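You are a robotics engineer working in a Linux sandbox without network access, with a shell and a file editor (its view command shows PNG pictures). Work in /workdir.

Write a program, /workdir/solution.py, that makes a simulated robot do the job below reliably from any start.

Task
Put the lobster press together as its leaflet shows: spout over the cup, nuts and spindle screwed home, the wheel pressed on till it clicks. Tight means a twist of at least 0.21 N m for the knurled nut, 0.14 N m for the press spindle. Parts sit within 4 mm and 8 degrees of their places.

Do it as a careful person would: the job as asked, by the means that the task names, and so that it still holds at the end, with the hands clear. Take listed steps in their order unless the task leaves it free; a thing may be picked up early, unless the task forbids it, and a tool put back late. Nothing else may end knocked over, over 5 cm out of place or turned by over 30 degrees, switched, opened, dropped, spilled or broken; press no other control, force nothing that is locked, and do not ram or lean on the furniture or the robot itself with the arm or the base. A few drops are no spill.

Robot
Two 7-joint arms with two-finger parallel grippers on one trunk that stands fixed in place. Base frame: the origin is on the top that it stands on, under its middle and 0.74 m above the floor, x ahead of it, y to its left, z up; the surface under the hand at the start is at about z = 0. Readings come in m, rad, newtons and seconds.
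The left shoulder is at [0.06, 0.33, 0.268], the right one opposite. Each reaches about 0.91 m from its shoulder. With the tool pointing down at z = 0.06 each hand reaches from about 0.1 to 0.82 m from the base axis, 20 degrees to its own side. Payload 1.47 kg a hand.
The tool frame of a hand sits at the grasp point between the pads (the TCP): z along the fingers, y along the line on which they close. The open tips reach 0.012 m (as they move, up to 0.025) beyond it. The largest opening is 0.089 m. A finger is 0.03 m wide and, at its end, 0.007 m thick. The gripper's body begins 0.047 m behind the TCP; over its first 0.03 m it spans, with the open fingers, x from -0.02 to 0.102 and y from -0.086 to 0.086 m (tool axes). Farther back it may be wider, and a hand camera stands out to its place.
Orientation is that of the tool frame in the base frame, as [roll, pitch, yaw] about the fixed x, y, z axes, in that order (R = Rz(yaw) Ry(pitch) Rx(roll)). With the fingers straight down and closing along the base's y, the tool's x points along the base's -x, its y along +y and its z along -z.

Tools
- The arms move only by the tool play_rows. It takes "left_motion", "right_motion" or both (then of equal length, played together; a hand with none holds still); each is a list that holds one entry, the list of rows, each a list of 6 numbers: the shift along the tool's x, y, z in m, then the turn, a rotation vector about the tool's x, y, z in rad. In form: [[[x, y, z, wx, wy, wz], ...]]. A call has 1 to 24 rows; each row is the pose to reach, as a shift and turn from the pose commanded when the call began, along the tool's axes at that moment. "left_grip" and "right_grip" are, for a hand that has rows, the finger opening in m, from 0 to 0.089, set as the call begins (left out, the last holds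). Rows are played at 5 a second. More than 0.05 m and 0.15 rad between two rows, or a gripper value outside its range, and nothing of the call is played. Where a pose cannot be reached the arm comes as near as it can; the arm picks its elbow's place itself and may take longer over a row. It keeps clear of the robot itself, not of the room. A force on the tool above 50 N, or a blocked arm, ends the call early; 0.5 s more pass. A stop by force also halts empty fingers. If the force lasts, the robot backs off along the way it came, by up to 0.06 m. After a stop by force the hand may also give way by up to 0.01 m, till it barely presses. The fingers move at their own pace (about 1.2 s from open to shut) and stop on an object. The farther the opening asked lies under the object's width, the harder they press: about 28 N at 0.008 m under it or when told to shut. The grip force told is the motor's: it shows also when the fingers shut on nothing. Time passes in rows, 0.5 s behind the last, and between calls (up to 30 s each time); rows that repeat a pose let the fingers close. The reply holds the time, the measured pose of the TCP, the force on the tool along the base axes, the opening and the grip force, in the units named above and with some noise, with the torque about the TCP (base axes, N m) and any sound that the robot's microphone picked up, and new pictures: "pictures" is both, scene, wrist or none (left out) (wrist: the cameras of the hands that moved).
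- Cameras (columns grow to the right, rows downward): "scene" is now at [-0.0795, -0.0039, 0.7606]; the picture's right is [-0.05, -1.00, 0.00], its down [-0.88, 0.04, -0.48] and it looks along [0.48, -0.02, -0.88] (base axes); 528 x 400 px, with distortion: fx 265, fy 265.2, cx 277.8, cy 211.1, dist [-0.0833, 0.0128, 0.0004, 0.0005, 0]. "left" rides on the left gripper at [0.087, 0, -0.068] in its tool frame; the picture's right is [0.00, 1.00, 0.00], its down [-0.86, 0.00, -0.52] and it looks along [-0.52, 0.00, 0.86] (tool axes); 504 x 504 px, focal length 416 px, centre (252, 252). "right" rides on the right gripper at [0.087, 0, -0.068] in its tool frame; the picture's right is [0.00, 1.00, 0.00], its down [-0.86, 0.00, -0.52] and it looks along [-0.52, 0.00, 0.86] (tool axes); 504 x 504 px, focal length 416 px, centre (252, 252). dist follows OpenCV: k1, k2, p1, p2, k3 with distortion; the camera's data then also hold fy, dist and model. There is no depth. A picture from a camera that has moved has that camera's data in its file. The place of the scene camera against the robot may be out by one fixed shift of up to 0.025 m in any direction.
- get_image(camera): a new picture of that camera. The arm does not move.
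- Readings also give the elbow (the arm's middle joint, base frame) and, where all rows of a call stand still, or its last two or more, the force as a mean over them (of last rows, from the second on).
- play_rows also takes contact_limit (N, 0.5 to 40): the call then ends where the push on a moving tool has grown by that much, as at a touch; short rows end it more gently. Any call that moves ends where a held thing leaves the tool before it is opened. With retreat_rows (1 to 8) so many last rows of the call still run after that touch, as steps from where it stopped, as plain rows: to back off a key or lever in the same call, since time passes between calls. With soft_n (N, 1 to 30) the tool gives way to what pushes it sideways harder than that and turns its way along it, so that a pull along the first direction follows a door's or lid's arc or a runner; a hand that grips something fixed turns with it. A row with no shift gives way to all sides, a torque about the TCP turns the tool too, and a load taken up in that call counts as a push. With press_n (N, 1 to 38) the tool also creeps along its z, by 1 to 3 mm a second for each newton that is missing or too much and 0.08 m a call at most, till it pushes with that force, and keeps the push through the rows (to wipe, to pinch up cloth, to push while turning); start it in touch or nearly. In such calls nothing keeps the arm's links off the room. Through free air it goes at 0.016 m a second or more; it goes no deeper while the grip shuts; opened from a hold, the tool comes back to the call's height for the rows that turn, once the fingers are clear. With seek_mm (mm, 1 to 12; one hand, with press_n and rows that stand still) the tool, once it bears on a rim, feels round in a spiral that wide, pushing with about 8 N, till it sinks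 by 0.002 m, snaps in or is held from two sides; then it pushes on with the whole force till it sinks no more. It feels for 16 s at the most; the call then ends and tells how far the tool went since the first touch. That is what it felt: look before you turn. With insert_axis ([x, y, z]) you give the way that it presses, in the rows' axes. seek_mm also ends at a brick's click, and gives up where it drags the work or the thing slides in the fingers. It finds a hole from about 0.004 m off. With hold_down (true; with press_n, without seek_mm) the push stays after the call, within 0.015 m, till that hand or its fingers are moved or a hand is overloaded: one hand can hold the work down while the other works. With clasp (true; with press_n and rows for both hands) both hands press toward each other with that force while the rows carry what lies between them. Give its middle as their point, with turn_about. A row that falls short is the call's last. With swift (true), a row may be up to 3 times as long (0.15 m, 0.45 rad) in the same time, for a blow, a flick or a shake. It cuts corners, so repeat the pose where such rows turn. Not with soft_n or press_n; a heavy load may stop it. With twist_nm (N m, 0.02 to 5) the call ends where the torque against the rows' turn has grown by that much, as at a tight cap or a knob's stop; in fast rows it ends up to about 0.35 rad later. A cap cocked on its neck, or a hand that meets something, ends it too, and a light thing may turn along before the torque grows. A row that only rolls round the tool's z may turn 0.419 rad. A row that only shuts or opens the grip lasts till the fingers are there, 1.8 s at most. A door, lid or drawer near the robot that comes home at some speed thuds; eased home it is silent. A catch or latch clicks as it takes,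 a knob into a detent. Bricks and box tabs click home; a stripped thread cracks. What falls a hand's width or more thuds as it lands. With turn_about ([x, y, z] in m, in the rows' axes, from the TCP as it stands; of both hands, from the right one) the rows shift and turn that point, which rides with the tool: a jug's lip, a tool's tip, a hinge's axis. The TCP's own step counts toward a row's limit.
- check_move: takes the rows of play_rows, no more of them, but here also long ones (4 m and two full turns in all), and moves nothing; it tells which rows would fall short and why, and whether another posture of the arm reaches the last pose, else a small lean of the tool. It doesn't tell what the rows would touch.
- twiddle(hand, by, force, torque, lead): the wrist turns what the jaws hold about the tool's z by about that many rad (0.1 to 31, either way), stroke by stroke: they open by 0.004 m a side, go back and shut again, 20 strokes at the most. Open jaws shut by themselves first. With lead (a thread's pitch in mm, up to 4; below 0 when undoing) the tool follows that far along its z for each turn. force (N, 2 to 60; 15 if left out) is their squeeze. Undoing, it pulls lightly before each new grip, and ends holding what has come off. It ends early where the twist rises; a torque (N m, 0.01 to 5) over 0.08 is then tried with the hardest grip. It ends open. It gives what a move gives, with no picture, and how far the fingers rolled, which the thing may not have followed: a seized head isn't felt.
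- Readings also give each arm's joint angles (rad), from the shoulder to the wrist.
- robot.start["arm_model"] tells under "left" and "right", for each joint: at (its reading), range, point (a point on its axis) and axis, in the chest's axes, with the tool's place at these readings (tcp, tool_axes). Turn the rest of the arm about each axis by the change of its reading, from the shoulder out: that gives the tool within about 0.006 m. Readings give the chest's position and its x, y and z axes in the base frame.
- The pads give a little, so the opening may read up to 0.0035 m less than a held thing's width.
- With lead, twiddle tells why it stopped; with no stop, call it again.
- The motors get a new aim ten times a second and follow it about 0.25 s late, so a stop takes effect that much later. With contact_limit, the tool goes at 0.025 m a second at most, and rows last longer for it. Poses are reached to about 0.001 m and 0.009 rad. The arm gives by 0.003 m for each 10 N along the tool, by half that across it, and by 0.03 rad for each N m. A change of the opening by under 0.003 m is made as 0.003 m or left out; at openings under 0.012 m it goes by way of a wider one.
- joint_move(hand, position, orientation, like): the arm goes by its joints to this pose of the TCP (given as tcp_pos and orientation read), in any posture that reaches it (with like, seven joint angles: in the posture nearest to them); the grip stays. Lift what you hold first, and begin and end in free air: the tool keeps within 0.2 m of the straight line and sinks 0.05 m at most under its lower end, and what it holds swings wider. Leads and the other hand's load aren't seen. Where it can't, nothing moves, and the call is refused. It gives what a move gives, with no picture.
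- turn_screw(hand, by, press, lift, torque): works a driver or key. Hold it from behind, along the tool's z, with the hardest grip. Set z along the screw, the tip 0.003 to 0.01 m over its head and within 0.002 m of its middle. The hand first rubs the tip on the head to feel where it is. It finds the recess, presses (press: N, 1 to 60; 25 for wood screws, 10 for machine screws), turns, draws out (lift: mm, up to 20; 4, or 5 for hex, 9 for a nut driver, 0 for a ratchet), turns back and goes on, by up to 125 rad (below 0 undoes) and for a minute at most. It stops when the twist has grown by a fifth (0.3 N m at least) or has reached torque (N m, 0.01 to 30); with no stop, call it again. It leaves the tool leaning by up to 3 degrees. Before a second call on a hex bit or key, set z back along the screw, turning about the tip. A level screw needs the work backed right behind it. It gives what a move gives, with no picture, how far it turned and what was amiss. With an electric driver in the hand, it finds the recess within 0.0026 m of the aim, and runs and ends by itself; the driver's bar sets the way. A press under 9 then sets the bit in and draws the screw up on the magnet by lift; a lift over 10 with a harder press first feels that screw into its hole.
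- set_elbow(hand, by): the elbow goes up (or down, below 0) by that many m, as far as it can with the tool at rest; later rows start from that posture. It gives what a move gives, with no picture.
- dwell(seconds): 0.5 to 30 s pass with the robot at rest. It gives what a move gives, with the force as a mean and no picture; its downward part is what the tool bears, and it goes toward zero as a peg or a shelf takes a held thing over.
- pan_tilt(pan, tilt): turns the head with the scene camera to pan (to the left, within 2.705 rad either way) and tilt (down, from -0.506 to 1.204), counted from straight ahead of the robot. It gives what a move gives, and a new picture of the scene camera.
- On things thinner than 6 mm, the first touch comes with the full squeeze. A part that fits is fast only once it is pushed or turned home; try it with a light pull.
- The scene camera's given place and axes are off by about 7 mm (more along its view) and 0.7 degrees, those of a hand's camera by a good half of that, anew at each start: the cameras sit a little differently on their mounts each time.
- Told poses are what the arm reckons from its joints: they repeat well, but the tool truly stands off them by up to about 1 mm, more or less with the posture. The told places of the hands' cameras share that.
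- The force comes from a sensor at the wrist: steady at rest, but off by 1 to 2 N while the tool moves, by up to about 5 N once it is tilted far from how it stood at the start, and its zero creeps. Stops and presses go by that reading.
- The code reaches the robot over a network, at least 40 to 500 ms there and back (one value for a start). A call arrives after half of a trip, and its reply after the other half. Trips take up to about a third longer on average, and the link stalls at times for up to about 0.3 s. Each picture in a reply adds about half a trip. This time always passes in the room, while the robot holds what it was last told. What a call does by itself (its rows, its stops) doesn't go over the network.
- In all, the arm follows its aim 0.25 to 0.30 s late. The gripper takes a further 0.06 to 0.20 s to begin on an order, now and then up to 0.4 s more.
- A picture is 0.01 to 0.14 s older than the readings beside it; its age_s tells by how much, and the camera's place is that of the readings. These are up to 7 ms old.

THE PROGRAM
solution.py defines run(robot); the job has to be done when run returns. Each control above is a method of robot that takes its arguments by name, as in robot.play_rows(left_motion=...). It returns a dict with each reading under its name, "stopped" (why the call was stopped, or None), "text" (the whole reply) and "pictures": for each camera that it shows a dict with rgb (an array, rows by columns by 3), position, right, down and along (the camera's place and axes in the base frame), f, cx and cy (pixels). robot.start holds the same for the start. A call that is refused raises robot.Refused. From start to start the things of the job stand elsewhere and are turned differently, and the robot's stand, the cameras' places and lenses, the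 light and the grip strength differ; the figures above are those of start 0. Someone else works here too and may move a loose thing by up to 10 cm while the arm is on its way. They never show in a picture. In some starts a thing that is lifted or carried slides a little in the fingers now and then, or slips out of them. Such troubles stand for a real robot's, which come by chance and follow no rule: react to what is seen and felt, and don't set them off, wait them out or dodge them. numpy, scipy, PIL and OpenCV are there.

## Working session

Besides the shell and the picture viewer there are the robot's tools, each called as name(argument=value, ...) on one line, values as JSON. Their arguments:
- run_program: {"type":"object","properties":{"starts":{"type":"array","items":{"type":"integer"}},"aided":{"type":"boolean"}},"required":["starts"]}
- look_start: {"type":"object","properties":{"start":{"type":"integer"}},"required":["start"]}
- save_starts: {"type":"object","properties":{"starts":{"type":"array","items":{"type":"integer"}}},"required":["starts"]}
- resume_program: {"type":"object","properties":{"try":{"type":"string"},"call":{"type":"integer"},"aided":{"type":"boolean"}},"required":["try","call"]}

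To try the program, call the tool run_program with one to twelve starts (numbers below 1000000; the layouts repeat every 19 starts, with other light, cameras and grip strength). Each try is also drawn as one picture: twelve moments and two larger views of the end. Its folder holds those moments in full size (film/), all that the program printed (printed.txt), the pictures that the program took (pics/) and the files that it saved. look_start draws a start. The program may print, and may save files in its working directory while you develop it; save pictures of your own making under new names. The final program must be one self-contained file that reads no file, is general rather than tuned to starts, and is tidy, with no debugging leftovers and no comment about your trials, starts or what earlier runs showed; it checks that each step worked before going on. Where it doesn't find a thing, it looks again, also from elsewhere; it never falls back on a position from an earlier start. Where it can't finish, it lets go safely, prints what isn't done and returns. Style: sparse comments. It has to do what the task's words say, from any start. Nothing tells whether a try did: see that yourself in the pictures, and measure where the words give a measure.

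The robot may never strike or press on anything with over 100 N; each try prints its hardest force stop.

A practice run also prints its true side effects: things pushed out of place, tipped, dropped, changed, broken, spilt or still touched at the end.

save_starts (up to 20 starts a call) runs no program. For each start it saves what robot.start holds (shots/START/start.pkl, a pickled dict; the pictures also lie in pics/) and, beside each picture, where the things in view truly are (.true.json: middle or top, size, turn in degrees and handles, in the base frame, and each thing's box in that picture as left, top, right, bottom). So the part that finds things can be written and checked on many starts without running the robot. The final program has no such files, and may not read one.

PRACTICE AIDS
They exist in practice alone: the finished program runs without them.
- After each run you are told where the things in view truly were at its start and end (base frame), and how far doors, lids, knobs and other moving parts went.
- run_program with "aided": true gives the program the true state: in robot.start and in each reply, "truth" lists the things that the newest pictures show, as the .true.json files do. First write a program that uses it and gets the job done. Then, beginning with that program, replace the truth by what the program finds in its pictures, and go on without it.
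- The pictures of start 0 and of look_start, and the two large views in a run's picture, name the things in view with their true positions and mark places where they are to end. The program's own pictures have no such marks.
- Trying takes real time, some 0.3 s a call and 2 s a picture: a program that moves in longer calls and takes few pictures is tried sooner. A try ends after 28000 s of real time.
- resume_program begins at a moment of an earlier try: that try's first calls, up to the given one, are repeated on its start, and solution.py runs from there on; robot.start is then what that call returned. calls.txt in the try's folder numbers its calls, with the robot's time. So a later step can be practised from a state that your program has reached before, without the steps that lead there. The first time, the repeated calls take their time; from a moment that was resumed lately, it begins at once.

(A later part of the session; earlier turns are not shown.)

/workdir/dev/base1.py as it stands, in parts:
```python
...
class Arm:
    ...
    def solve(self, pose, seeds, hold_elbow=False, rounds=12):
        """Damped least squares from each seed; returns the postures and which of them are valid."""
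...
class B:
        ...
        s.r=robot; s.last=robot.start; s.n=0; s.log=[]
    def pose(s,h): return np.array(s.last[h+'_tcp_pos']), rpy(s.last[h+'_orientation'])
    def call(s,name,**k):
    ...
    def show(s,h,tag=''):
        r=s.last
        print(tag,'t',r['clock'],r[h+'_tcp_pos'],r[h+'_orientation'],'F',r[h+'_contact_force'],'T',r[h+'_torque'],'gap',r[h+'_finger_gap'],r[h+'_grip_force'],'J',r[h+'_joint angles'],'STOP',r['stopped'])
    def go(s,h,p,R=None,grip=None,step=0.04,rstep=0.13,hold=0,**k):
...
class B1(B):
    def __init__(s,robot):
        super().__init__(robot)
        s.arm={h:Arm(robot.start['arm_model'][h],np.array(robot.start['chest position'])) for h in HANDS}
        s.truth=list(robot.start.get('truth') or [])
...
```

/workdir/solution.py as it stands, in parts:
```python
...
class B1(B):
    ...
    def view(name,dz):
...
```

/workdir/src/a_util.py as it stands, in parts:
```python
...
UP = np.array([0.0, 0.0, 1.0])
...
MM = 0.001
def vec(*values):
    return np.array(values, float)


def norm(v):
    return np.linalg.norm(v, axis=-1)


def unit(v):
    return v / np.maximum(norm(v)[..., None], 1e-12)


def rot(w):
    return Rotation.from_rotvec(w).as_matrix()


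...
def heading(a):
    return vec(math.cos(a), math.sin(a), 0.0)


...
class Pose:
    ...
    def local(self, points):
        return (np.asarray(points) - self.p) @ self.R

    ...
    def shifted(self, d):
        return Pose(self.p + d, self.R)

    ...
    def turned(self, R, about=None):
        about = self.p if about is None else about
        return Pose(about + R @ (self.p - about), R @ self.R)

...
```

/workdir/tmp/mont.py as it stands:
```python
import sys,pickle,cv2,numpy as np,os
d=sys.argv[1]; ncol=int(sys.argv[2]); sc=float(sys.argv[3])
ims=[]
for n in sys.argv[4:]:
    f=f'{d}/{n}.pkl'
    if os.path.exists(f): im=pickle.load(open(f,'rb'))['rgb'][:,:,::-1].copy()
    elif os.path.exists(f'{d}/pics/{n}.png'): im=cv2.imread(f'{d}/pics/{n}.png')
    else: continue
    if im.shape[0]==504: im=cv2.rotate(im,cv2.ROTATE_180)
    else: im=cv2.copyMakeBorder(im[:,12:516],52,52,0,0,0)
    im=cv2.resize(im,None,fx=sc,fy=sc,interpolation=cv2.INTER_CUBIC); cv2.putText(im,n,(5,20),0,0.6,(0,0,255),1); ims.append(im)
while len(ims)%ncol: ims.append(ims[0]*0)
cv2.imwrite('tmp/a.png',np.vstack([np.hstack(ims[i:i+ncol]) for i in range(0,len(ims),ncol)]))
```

View /workdir/tmp/a.png

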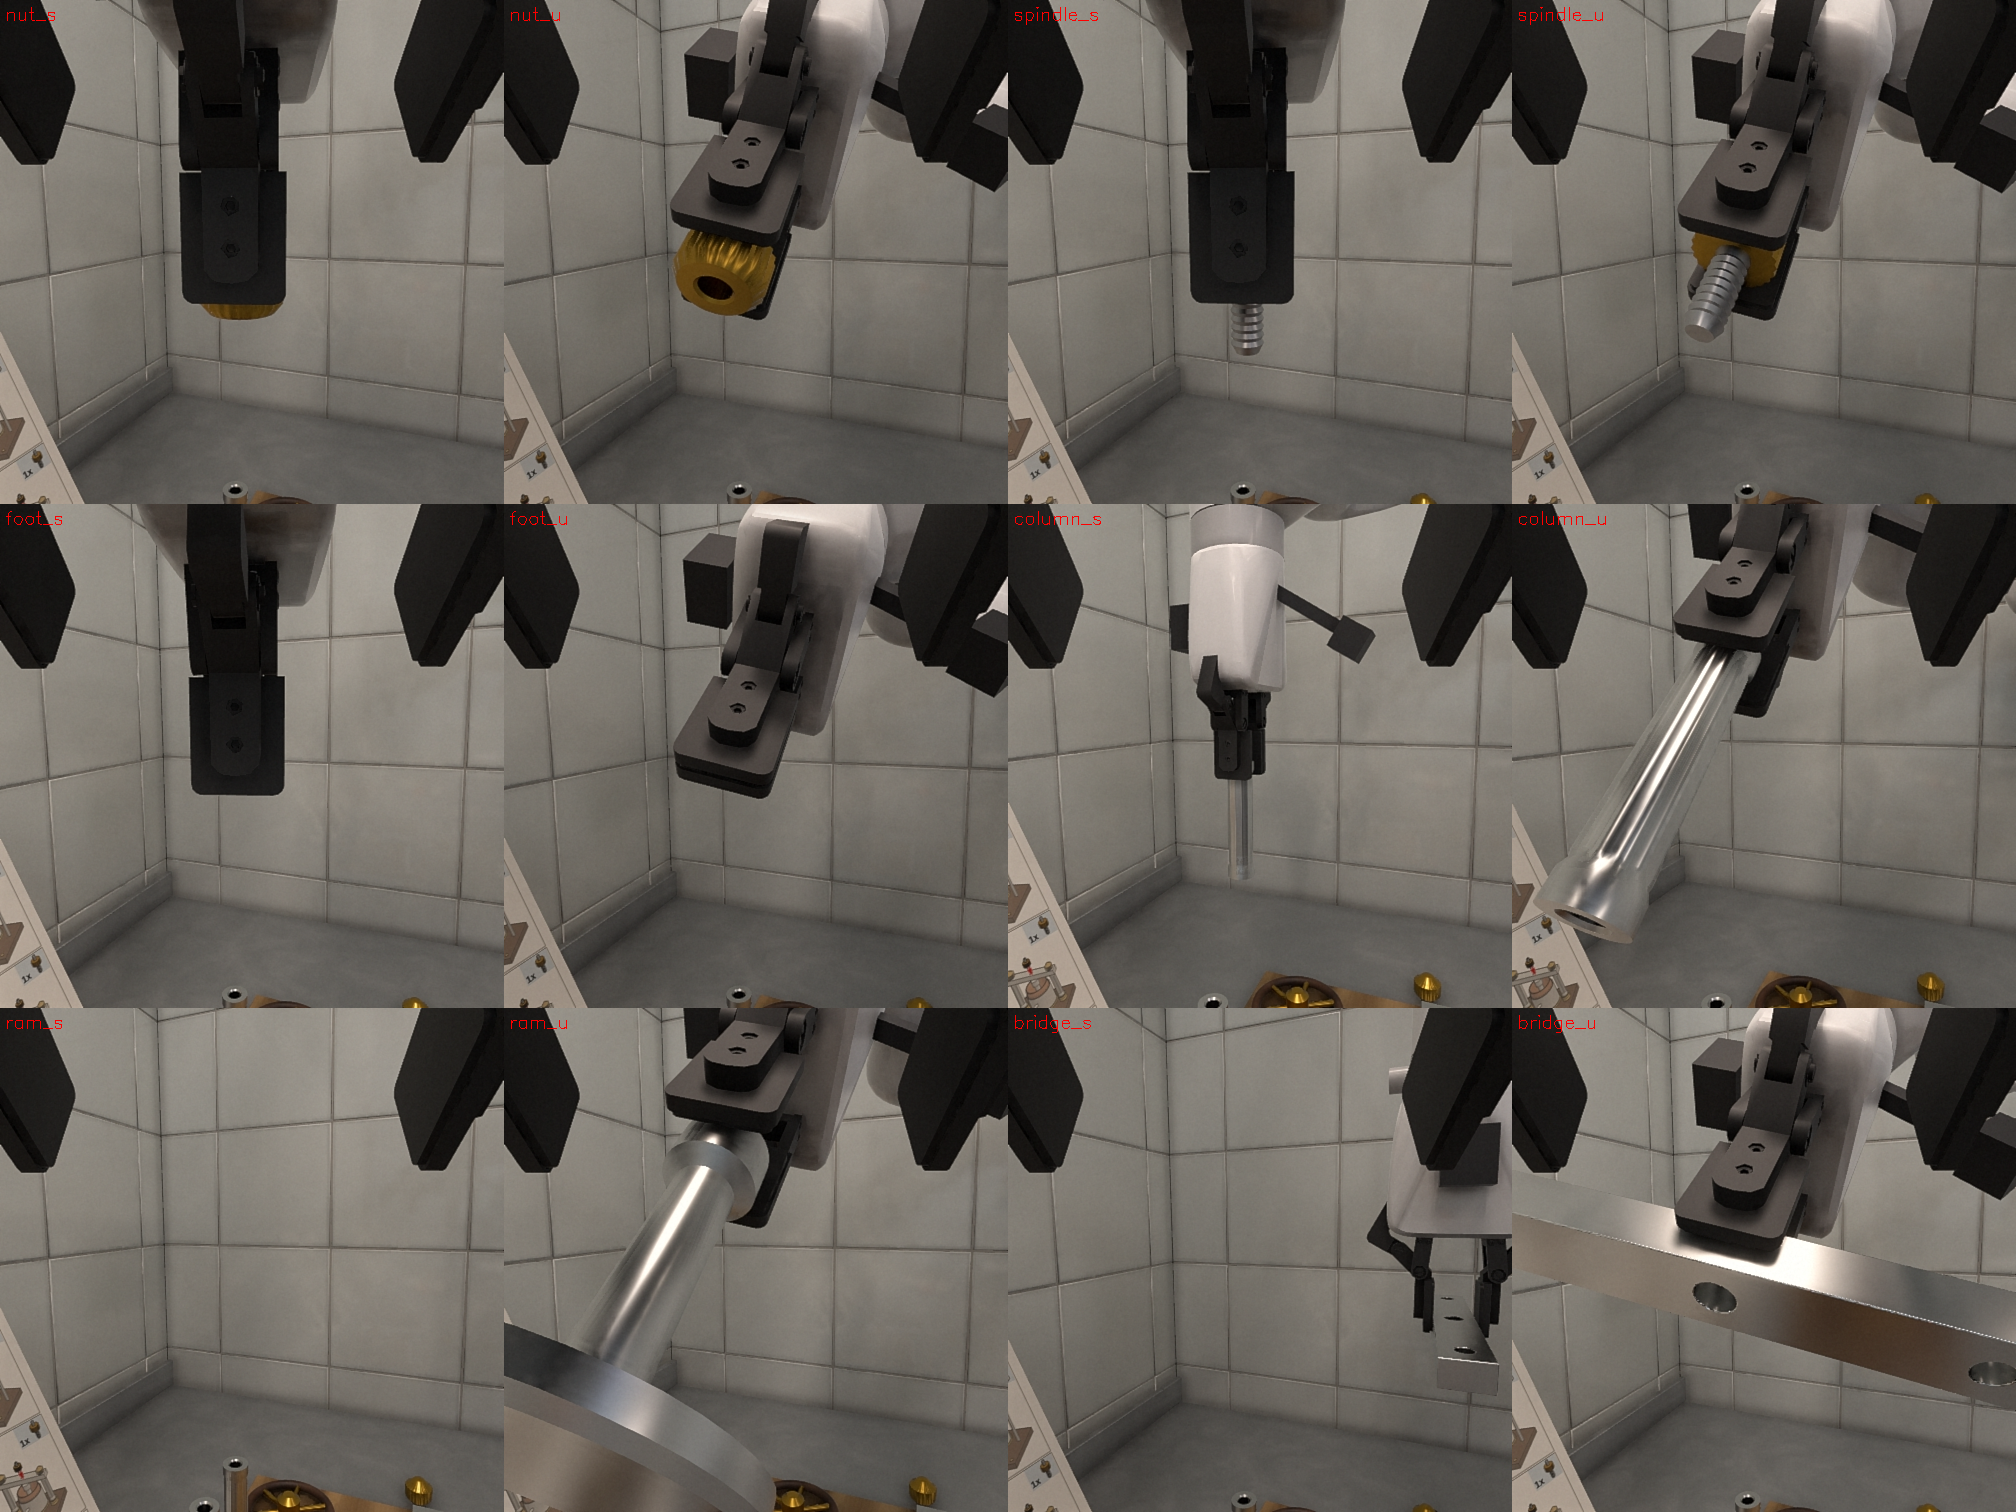

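```bash
cd /workdir; python3 tmp/mont.py runs/007_start4 4 1 pot0 pot1 basket2 basket3 cup4 nut_top spindle_top column_top ram_top bridge_top wheel_top baseR0; cp tmp/a.png tmp/b.png;  python3 tmp/mont.py runs/007_start4 5 0.8 nut_own spindle_own column_own ram_own bridge_own baseR1 baseR2 baseR3 baseR4 foot_top; grep -n -i "stop\|refus" runs/007_start4/calls.txt | head
```

```text
(no output)
```

View /workdir/tmp/b.png

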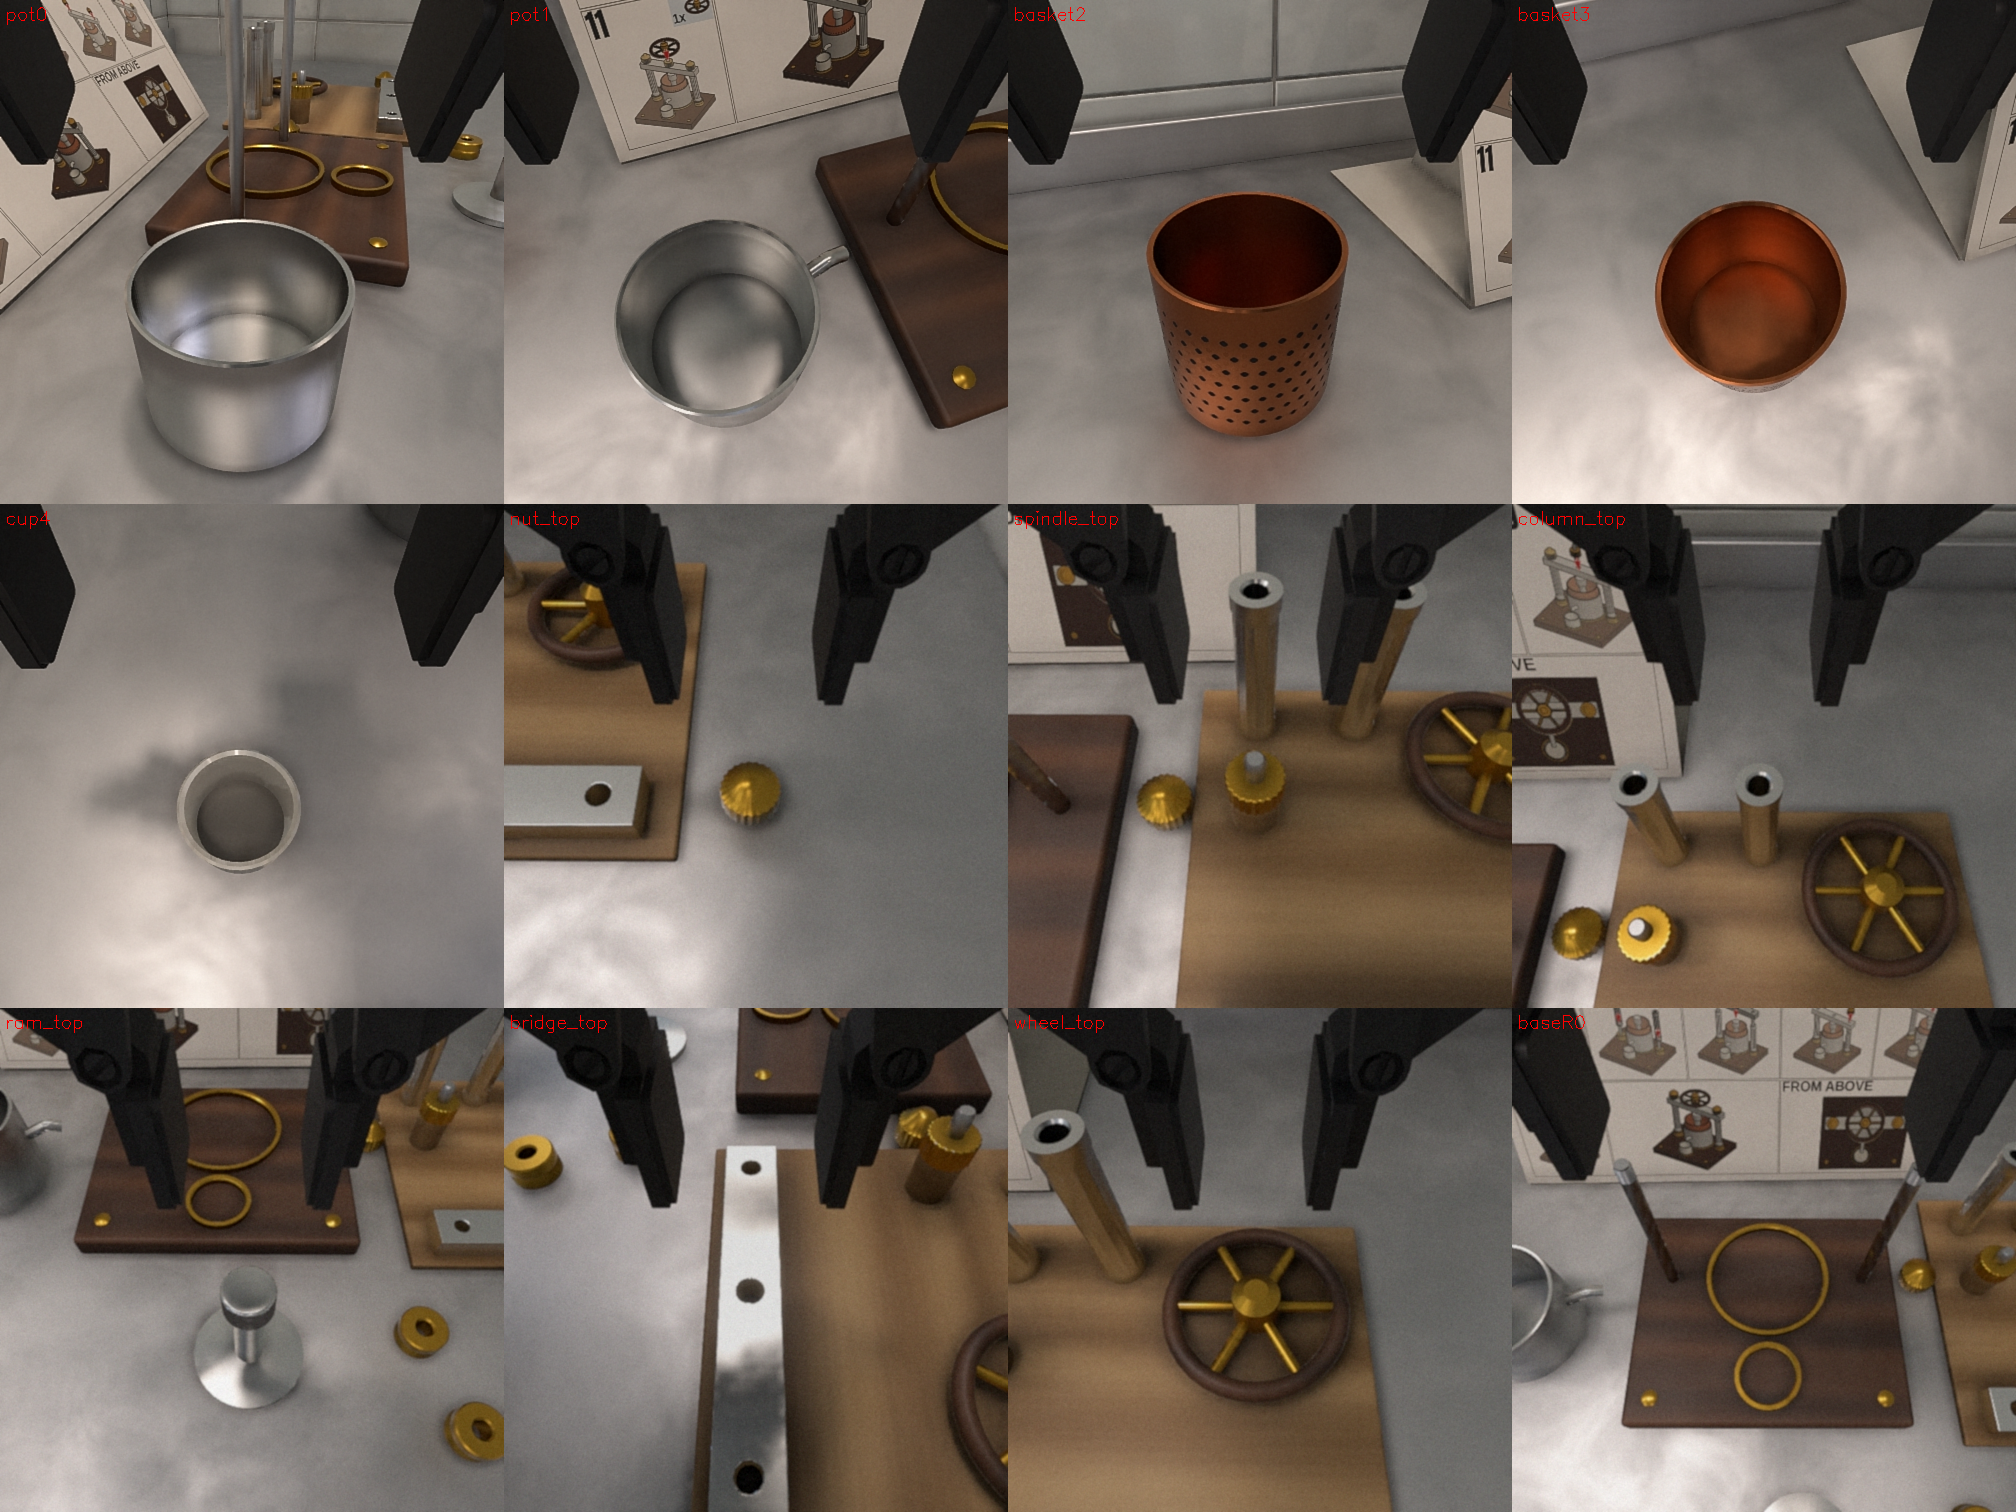

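View /workdir/tmp/a.png

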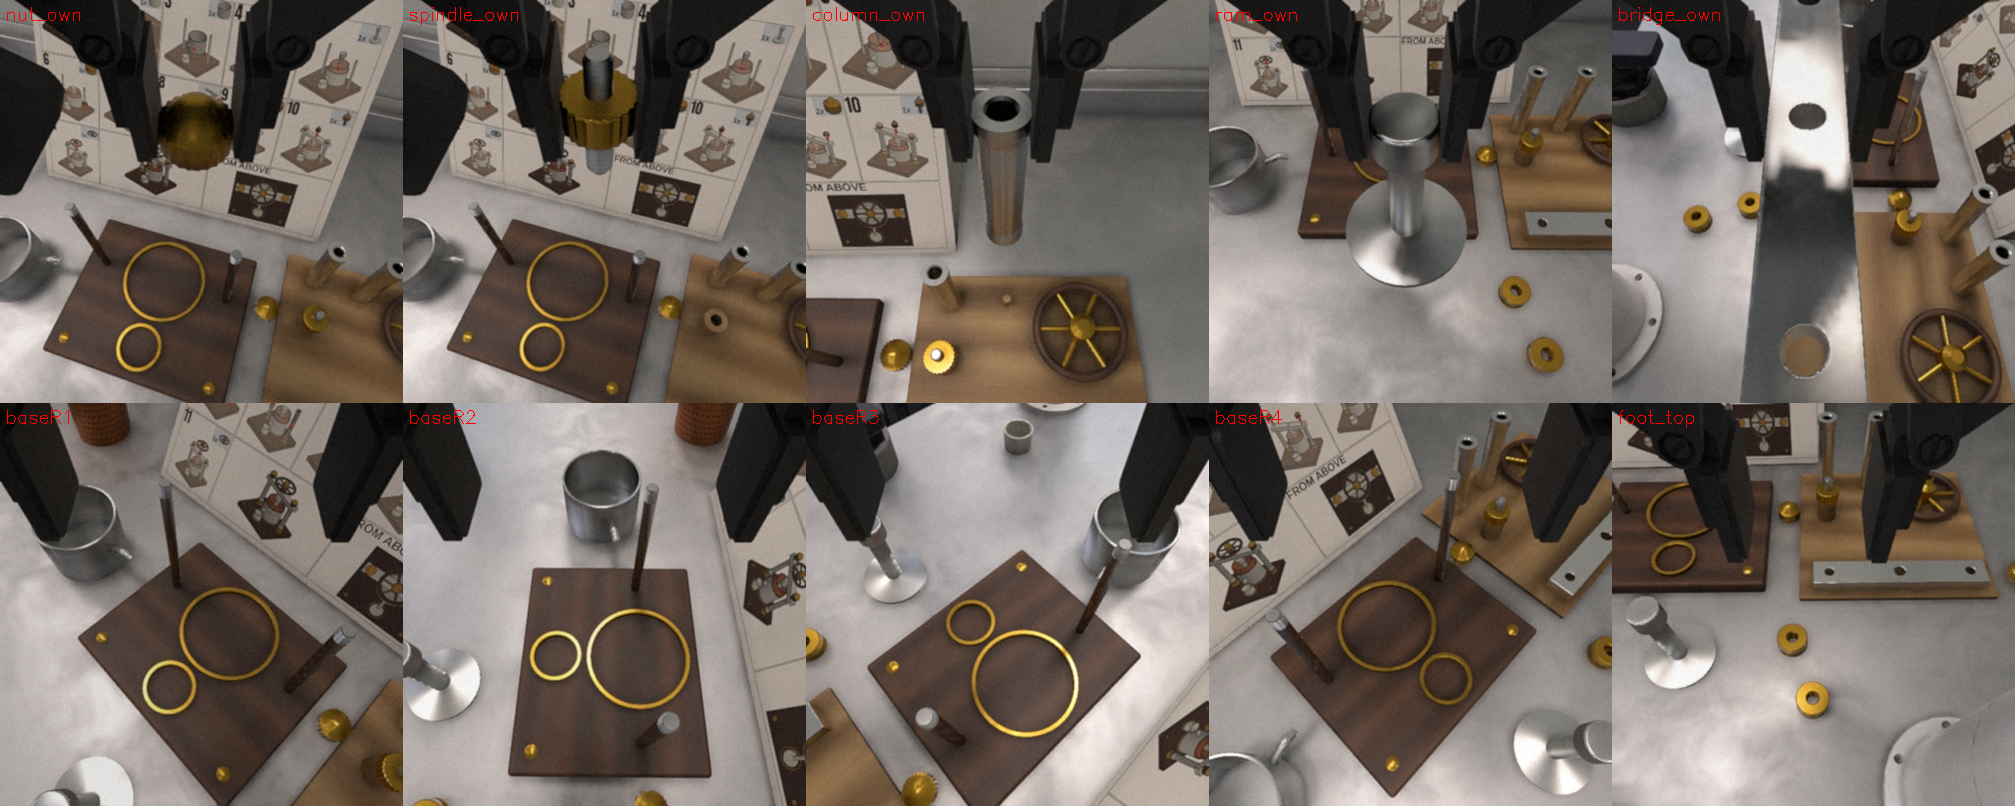

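```bash
cd /workdir; cat > src/b_shape.py <<'E'

# ---------------------------------------------------------------- shapes (given in mm)

def spaced(points, step):
    """Evenly spread points on a polyline, and its direction at each."""
    points = np.asarray(points, float)
    along = np.r_[0, np.cumsum(norm(np.diff(points, axis=0)))]
    count = max(2, round(along[-1] / step))
    s = (np.arange(count) + 0.5) * along[-1] / count
    piece = np.searchsorted(along, s) - 1
    direction = unit(points[piece + 1] - points[piece])
    return points[piece] + direction * (s - along[piece])[:, None], direction


def hoop(radius, z, x=0.0, y=0.0):
    a = np.linspace(0, math.tau, 121)
    return np.c_[x + radius * np.cos(a), y + radius * np.sin(a), np.full_like(a, z)]


class Lathe:
    """A body of revolution, from its outline as (radius, height), counterclockwise."""
    CELL = 0.25 * MM

    def __init__(self, outline, at=(0, 0, 0), stuff="steel", hole=False):
        self.outline, self.at = np.array(outline, float) * MM, np.array(at, float) * MM
        self.stuff, self.hole = stuff, hole
        self.low = vec(0, self.outline[:, 1].min() - 4 * MM)
        self.high = self.outline.max(0) + 4 * MM
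        grid = np.stack(np.meshgrid(*(np.arange(a, b + self.CELL, self.CELL)
                                      for a, b in zip(self.low, self.high)), indexing="ij"), -1)
        nearest, inside = np.full(grid.shape[:2], 9.0), np.zeros(grid.shape[:2], bool)
        for a, b in zip(self.outline, np.roll(self.outline, -1, 0)):
            if a[0] or b[0]:
                s = np.clip((grid - a) @ (b - a) / ((b - a) @ (b - a)), 0, 1)
                nearest = np.minimum(nearest, norm(grid - a - s[..., None] * (b - a)))
            if a[1] != b[1]:
                s = (grid[..., 1] + 1e-7 - a[1]) / (b[1] - a[1])
                inside ^= (s >= 0) & (s < 1) & (grid[..., 0] < a[0] + s * (b[0] - a[0]))
        self.table = np.where(inside, -nearest, nearest)

    def distance(self, points):
        d = points - self.at
        r, z = np.hypot(d[..., 0], d[..., 1]), d[..., 2]
        rc, zc = np.minimum(r, self.high[0]), np.clip(z, self.low[1], self.high[1])
        near = self.table[(rc / self.CELL + 0.5).astype(int), ((zc - self.low[1]) / self.CELL + 0.5).astype(int)]
        return np.where((r > rc) | (z != zc), np.hypot(near, np.hypot(r - rc, z - zc)), near)

    def flanks(self):
        for a, b in zip(self.outline, np.roll(self.outline, -1, 0)):
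            if a[0] or b[0]:
                yield a, b

    def contour(self, eye, step):
        eye = eye - self.at
        reach, bearing = math.hypot(eye[0], eye[1]), math.atan2(eye[1], eye[0])
        for a, b in self.flanks():
            dr, dz = b - a
            if dz < step * 0.8 or reach < 1e-6 or self.hole:
                continue
            c = (a[0] + dr * (eye[2] - a[1]) / dz) / reach
            if abs(c) < 0.97:
                for sign in (-1, 1):
                    out = heading(bearing + sign * math.acos(c))
                    yield spaced([self.at + out * r + UP * z for r, z in (a, b)], step)

    def skin(self, step):
        for a, b in self.flanks():
            for r, z in np.linspace(a, b, 2 + int(norm(b - a) / step))[:-1]:
                yield spaced(hoop(max(r, 1e-4), z), step)[0] + self.at


class Tube:
    hole = False

    def __init__(self, line, radius, stuff="steel"):
        self.line, self.radius, self.stuff = np.array(line, float) * MM, radius * MM, stuff

    def distance(self, points):
        nearest = 9.0
        for a, b in zip(self.line, self.line[1:]):
            s = np.clip((points - a) @ (b - a) / ((b - a) @ (b - a)), 0, 1)
            nearest = np.minimum(nearest, norm(points - a - s[..., None] * (b - a)))
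        return nearest - self.radius

    def contour(self, eye, step):
        middle, along = spaced(self.line, step)
        aside = unit(np.cross(along, eye - middle)) * self.radius
        return (middle + aside, along), (middle - aside, along)

    def skin(self, step):
        middle, along = spaced(self.line, step)
        aside = unit(np.cross(along, UP + 0.01))
        return [middle + self.radius * d for d in (aside, -aside, np.cross(aside, along), np.cross(along, aside))]


class Torus(Tube):
    def __init__(self, major, z, radius, stuff):
        super().__init__(hoop(major, z), radius, stuff)
        self.major, self.z = major * MM, z * MM

    def distance(self, points):
        return np.hypot(norm(points[..., :2]) - self.major, points[..., 2] - self.z) - self.radius


class Block:
    hole = False

    def __init__(self, low, high, stuff="steel", frame=Pose()):
        self.low, self.high = np.array(low, float) * MM, np.array(high, float) * MM
        self.stuff, self.frame = stuff, frame

    def distance(self, points):
        d = np.abs(self.frame.local(points) - (self.low + self.high) / 2) - (self.high - self.low) / 2
        return norm(np.maximum(d, 0)) + np.minimum(d.max(-1), 0)

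    def corners(self):
        return self.frame([np.where([i & 1, i & 2, i & 4], self.high, self.low) for i in range(8)])

    def lines(self):
        c = self.corners() / MM
        return [c[[i, i | bit]] for i in range(8) for bit in (1, 2, 4) if not i & bit]

    def contour(self, eye, step):
        return ()

    def skin(self, step):
        grid = np.stack(np.meshgrid(*(np.linspace(a, b, 2 + int((b - a) / step))
                                      for a, b in zip(self.low, self.high))), -1).reshape(-1, 3)
        return [self.frame(grid[(np.isclose(grid, self.low) | np.isclose(grid, self.high)).any(1)])]


class Shape:
    """Solids with the sharp edges that show on them. Turning it by `period` about z changes nothing."""

    def __init__(self, name, solids, lines, period=0.0, step=2.0):
        self.name, self.solids, self.period, self.step = name, solids, period, step * MM
        self.lines = [np.array(line, float) * MM for line in lines]
        self.creases = [spaced(line, self.step) for line in self.lines]
        skins = [np.vstack(list(s.skin(2.5 * self.step))) for s in solids if not s.hole]
        self.skin = np.vstack(skins)
        self.skin_stuff = np.repeat([s.stuff for s in solids if not s.hole], [len(s) for s in skins])
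        self.middle = (self.skin.min(0) + self.skin.max(0)) / 2
        if period < 4:
            self.middle[:2] = 0
        self.size = norm(self.skin - self.middle).max()

    def distance(self, points, bored=True):
        d = np.min([s.distance(points) for s in self.solids if not s.hole], 0)
        for s in self.solids:
            if s.hole and bored:
                d = np.maximum(d, -s.distance(points))
        return d

    def hides(self, points, eye):
        """Which points this shape covers, seen from the eye (all in its own frame)."""
        way = unit(eye - points)
        near = np.einsum("ij,ij->i", self.middle - points, way)
        half = np.sqrt(np.maximum(self.size ** 2 - norm(self.middle - points) ** 2 + near ** 2, 0))
        first, last = np.maximum(near - half, 0), np.minimum(near + half, norm(eye - points))
        hidden = np.zeros(len(points), bool)
        open_ = np.flatnonzero(last > first)
        t = first[open_] + 0.8 * MM
        for _ in range(30):
            if not len(open_):
                break
            d = self.distance(points[open_] + t[:, None] * way[open_])
            hidden[open_[d < -0.3 * MM]] = True
            t = t + np.maximum(d, 1.5 * MM)
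            keep = (d >= -0.3 * MM) & (t < last[open_])
            open_, t = open_[keep], t[keep]
        return hidden

    def edges(self, eye):
        """Visible edge points and their directions, in the shape's own frame."""
        pieces = self.creases + [piece for s in self.solids for piece in s.contour(eye, self.step)]
        points, along = (np.vstack(x) for x in zip(*pieces))
        seen = ~self.hides(points, eye)
        return points[seen], along[seen]


class Thing:
    def __init__(self, shape, pose, score=0.0):
        self.shape, self.pose, self.score = shape, pose, score

    @property
    def middle(self):
        return self.pose(self.shape.middle)

    def distance(self, points):
        return self.shape.distance(self.pose.local(points))

    def hides(self, points, eye):
        return self.shape.hides(self.pose.local(points), self.pose.local(eye))

E
cat > src/c_vision.py <<'E'

# ---------------------------------------------------------------- pictures

def tip_depth(gap):
    """How far the fingertips stand out beyond the tool point at this opening."""
    return float(np.interp(gap, [0, 0.02, 0.032, 0.05, 0.07, 0.089], [24.5, 25, 24.7, 22.6, 18.6, 12.1])) * MM


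def finger_blocks(gap):
    half, tip = gap / 2 / MM, tip_depth(gap) / MM
    sizes = [((-16, half, tip - 42), (16, half + 6.5, tip)),
             ((-8, half + 6, tip - 45), (8, half + 13, tip - 10)),
             ((-15, half + 2, tip - 75), (15, half + 21, tip - 39)),
             ((-8, half + 15, tip - 80), (8, half + 45, tip - 46))]
    return [Block(low, high, frame=Pose(R=np.diag([1.0, side, 1.0]))) for side in (-1, 1) for low, high in sizes]


def sample(image, uv):
    uv = uv.astype(np.float32)
    return cv2.remap(image, uv[..., 0], uv[..., 1], cv2.INTER_CUBIC, borderMode=cv2.BORDER_REPLICATE)


class View:
    """A picture with its camera's pose, its edge field and its colour classes."""

    def __init__(self, picture, mount=Pose(), tool=None, gap=None):
        self.rgb, self.f = np.ascontiguousarray(picture["rgb"]), picture["f"]
        self.centre = vec(picture["cx"], picture["cy"]) - 0.5
        self.told = Pose(picture["position"], np.array([picture[k] for k in ("right", "down", "along")]).T)
        self.pose, self.tool, self.gap = self.told @ mount, tool, gap
        self.free = np.ones(self.rgb.shape[:2], np.uint8)
        if "dist" in picture:
            self.straighten(picture)
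        self.free[:3] = self.free[-3:] = self.free[:, :3] = self.free[:, -3:] = 0
        if tool is not None:
            for block in finger_blocks(gap):
                self.blank(tool(block.corners()), 3)
        self.analyse()

    def straighten(self, picture):
        lens = np.array([[self.f, 0, self.centre[0]], [0, picture.get("fy", self.f), self.centre[1]], [0, 0, 1]])
        self.f, self.centre = self.f * 1.4, self.centre * 1.5
        plain = np.array([[self.f, 0, self.centre[0]], [0, self.f, self.centre[1]], [0, 0, 1]])
        size = tuple(int(1.5 * n) for n in self.rgb.shape[1::-1])
        maps = cv2.initUndistortRectifyMap(lens, np.array(picture["dist"], float), None, plain, size, cv2.CV_32FC1)
        self.rgb = cv2.remap(self.rgb, *maps, cv2.INTER_CUBIC, borderMode=cv2.BORDER_REPLICATE)
        self.free = cv2.remap(self.free, *maps, cv2.INTER_NEAREST)

    def blank(self, points, margin):
        """Leaves out the part of the picture that a convex body covers."""
        ahead = points[self.pose.local(points)[:, 2] > 0.02]
        if len(ahead) > 2:
            hull = cv2.convexHull(self.project(ahead).round().astype(np.int32))
            cv2.fillConvexPoly(self.free, hull, 0)
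            cv2.polylines(self.free, [hull], True, 0, 2 * margin)

    def analyse(self):
        image = cv2.GaussianBlur(self.rgb.astype(np.float32), (0, 0), 0.8)
        light = image.mean(2)
        plain = (np.ptp(image, axis=2) < 0.22 * light) & (light > 50) & (light < 235)
        if plain.sum() > 500:
            white = np.median(image[plain] / light[plain, None], 0)
            image = image / white
        red, green, blue = np.log(image + 14).transpose(2, 0, 1)
        layers = [(red + green + blue) / 3, 0.7 * (red + green - 2 * blue) / 2, 0.7 * (red - green)]
        self.field = np.zeros(light.shape + (2,), np.float32)
        for layer in layers:
            layer = layer - 0.7 * cv2.GaussianBlur(layer, (0, 0), 4)
            gx, gy = (cv2.Scharr(layer, cv2.CV_32F, *d, scale=1 / 32) for d in ((1, 0), (0, 1)))
            self.field += np.dstack([gx * gx - gy * gy, 2 * gx * gy])
        self.grain = max(0.008, 2.6 * math.sqrt(np.percentile(norm(self.field)[self.free > 0], 35)))
        self.light, self.yellow, self.red = layers[0], green - blue, red - green

    def project(self, points):
        d = self.pose.local(points)
        return self.centre + self.f * d[..., :2] / np.maximum(d[..., 2:], 0.01)

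    def ray(self, uv):
        uv = (np.asarray(uv, float) - self.centre) / self.f
        return np.concatenate([uv, np.ones_like(uv[..., :1])], -1) @ self.pose.R.T

    def at_height(self, uv, z):
        way = self.ray(uv)
        return self.pose.p + way * ((z - self.pose.p[2]) / np.minimum(way[..., 2:], -0.05))

    def shows(self, points):
        u, v = np.moveaxis(self.project(points).round().astype(int), -1, 0)
        rows, columns = self.free.shape
        return self.free[np.clip(v, 0, rows - 1), np.clip(u, 0, columns - 1)] > 0


class Trace:
    """A shape's visible edges in one view, with the picture's edges that lie across each."""

    def __init__(self, view, shape, pose, width, others=(), keep=None):
        points, along = shape.edges(pose.local(view.pose.p))
        if keep is not None:
            points, along = points[keep(points)], along[keep(points)]
        self.view, self.total = view, len(points)
        seen = view.shows(pose(points))
        for other in others:
            seen[seen] = ~other.hides(pose(points[seen]), view.pose.p)
        self.points, along = points[seen], along[seen]
        self.uv = view.project(pose(self.points))
        tangent = view.project(pose(self.points + along * 1e-4)) - self.uv
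        self.weight = np.minimum(norm(tangent) / 1e-4 * shape.step / 3, 1.0)
        tangent = unit(tangent)
        self.normal = tangent[:, ::-1] * [-1, 1]
        s = np.arange(-width - 0.5, width + 0.6, 0.5)
        self.offset = self.strength = np.zeros((0, len(s) - 2))
        if not seen.any():
            return
        across = self.uv[:, None] + s[:, None] * self.normal[:, None]
        field = sum(sample(view.field, across + t * tangent[:, None]) for t in (-1.2, 0, 1.2)) / 3
        nx, ny = self.normal.T
        energy = np.maximum(field[..., 0] * (nx * nx - ny * ny)[:, None] + field[..., 1] * (2 * nx * ny)[:, None], 0)
        before, here, after = energy[:, :-2], energy[:, 1:-1], energy[:, 2:]
        peak = (here > before) & (here >= after)
        self.offset = s[1:-1] + 0.25 * peak * (before - after) / np.minimum(before - 2 * here + after, -1e-12)
        self.strength = peak * here / (here + view.grain ** 2)

    def shift(self, pose):
        return np.einsum("ij,ij->i", self.view.project(pose(self.points)) - self.uv, self.normal)

    def pull(self, shift, spread):
        """How far each edge point should move, and how much that counts."""
        d = self.offset - shift[:, None]
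        w = self.strength ** 2 * np.exp(-0.5 * (d / spread) ** 2)
        total = w.sum(1) + 1e-9
        return (w * d).sum(1) / total, self.weight * total / (total + 0.25)

    def support(self, pose):
        d = self.offset - self.shift(pose)[:, None]
        return (self.strength * np.exp(-0.5 * (d / 0.9) ** 2)).max(1, initial=0)


def nudged(pose, about, x):
    """The pose moved by x[:3] and turned by x[3:] about a point."""
    return pose.turned(rot(x[3:]), about).shifted(x[:3])


def fit(views, shape, pose, loose, width=5.0, others=(), frame=np.eye(3), keep=None, about=None):
    """Lays a shape on the edges in the views; `loose` is the expected error in the frame's six directions."""
    about = pose(shape.middle) if about is None else about
    basis = np.kron(np.eye(2), frame) * loose
    x = np.zeros(6)
    for spreads in ([0.6 * width, 0.45 * width, 0.3 * width], [0.35 * width, 1.5, 1.2], [1.0, 0.8, 0.8]):
        now = nudged(pose, about, basis @ x)
        traces = [Trace(v, shape, now, math.ceil(2.2 * spreads[0] + 1), others, keep) for v in views]
        probes = [nudged(pose, about, basis @ (x + 0.01 * e)) for e in np.eye(6)]
        slopes = [np.stack([t.shift(p) for p in probes], 1) / 0.01 for t in traces]
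        start = x.copy()
        for spread in np.repeat(spreads, 2):
            H, g = np.eye(6), -x
            for trace, J in zip(traces, slopes):
                d, w = trace.pull(J @ (x - start), spread)
                w = w * 0.25 / spread ** 2
                H, g = H + (J.T * w) @ J, g + J.T @ (w * d)
            x = x + np.linalg.solve(H, g)
    thing = Thing(shape, nudged(pose, about, basis @ x))
    weight = sum(t.weight.sum() for t in traces)
    thing.score = sum(t.weight @ t.support(thing.pose) for t in traces) / (weight + 2)
    thing.seen = sum(len(t.points) for t in traces) / max(1, sum(t.total for t in traces))
    return thing

E
cat > dev/viz.py <<'E'
import pickle,time,sys,json,glob,os
def load(files):
    for f in files: exec(open('/workdir/src/'+f).read(),globals())
def pk(f): return pickle.load(open(f,'rb'))
def view_of(f,hand,mount=None):
    c=pk(f); s=c['state']
    tool=Pose(s[hand+'_tcp_pos'],Rotation.from_euler('xyz',s[hand+'_orientation']).as_matrix())
    v=View(c,mount or Pose(),tool,s[hand+'_finger_gap']); v.truth=c.get('truth'); return v
def overlay(v,things,sc=2,crop=None,size=400,mask=False,gamma=0.8):
    if crop is not None:
        uv=v.project(crop.pose(crop.shape.skin)); c=(uv.min(0)+uv.max(0))/2; half=min(np.ptp(uv,axis=0).max()*0.6+6,252)
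        sc=size/2/half; M=np.array([[-sc,0,size/2+sc*c[0]],[0,-sc,size/2+sc*c[1]]]); dim=(size,size)
    else:
        h,w=v.rgb.shape[:2]; dim=(int(w*sc),int(h*sc))
        M=np.array([[-sc,0,dim[0]-sc/2],[0,-sc,dim[1]-sc/2]]) if v.tool is not None else np.array([[sc,0,0],[0,sc,0.]])
    src=(255*(v.rgb[:,:,::-1]/255.)**gamma).astype(np.uint8)
    if mask: src[v.free==0]=src[v.free==0]//2+np.array([80,0,0],np.uint8)
    im=cv2.warpAffine(src,M,dim,flags=cv2.INTER_CUBIC)
    for t in things:
        tr=Trace(v,t.shape,t.pose,3)
        if not len(tr.uv): continue
        s=tr.support(t.pose); U=tr.uv@M[:,:2].T+M[:,2]
        for p,q in zip(U,s): cv2.circle(im,(int(p[0]*16),int(p[1]*16)),14,(0,255,0) if q>0.4 else (0,0,255),-1,cv2.LINE_AA,4)
        cv2.putText(im,f'{t.shape.name} {t.score:.2f}',(3,14) if crop is not None else tuple(U.min(0).astype(int)),0,0.45,(255,255,0),1)
    return im
def montage(ims,ncol,name='tmp/a.png'):
    ims=list(ims); H=max(i.shape[0] for i in ims); W=max(i.shape[1] for i in ims)
    ims=[cv2.copyMakeBorder(i,0,H-i.shape[0],0,W-i.shape[1],0) for i in ims]
    while len(ims)%ncol: ims.append(ims[0]*0)
    cv2.imwrite('/workdir/'+name,np.vstack([np.hstack(ims[i:i+ncol]) for i in range(0,len(ims),ncol)]))
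E
cat > dev/dims.py <<'E'
def rings(*pairs,x=0,y=0): return [hoop(r,z,x,y) for r,z in pairs]
def mk_base(d):
    t=d['top']; R=d['ringz']
    slab=Block((-d['front'],-d['half'],0),(d['back'],d['half'],t),'dark')
    S=[slab]; L=[]
    for ri,ro,x in ((d['bi'],d['bo'],0),(d['si'],d['so'],-d['cupx'])):
        S.append(Lathe([(ri,t),(ro,t),(ro,R),(ri,R)],(x,0,0),'brass')); L+=rings((ri,R),(ro,R),(ri,t),(ro,t),x=x)
    for y in (-d['rody'],d['rody']):
        S.append(Lathe([(0,t),(d['rodr'],t),(d['rodr'],d['rodz']-1),(d['rodr']-1,d['rodz']),(0,d['rodz'])],(0,y,0))); L+=rings((d['rodr']-1,d['rodz']),y=y)
    return Shape('base',S,L+slab.lines(),math.tau,3)
BASE_D=dict(top=16,ringz=21,front=118,back=62,half=110,bi=47.5,bo=51.5,si=22.5,so=26.5,cupx=82,rody=80,rodr=5,rodz=165)
E
cat > tmp/c1.py <<'E'
exec(open('dev/viz.py').read()); load(['a_util.py','b_shape.py','c_vision.py']); exec(open('dev/dims.py').read())
V=[view_of(f'runs/007_start4/baseR{k}.pkl','right') for k in range(5)]
b=mk_base(BASE_D)
print(V[0].at_height([503-(1767-1512),503-(1278-1008)],0.021),V[0].at_height([503-(1767-1512),503-(1375-1008)],0.021))
t=time.time(); th=fit(V[:1],b,Pose([0.385,-0.038,0]),vec(.01,.01,.003,.01,.01,.03),10); print(time.time()-t,th.pose.p,th.score,[v.grain for v in V])
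montage([overlay(v,[th],1.3,mask=True) for v in V[:3]],3)
E
python3 tmp/c1.py
```

```text
[ 0.38605482 -0.04331733  0.021     ] [ 0.30701197 -0.04268436  0.021     ]
0.0427401065826416 [ 0.39201829 -0.04258001 -0.00900358] 0.5894262469574079 [0.019869008246287328, 0.020193574611021715, 0.015277962306883988, 0.014513957564212934, 0.02088519657603744]
```

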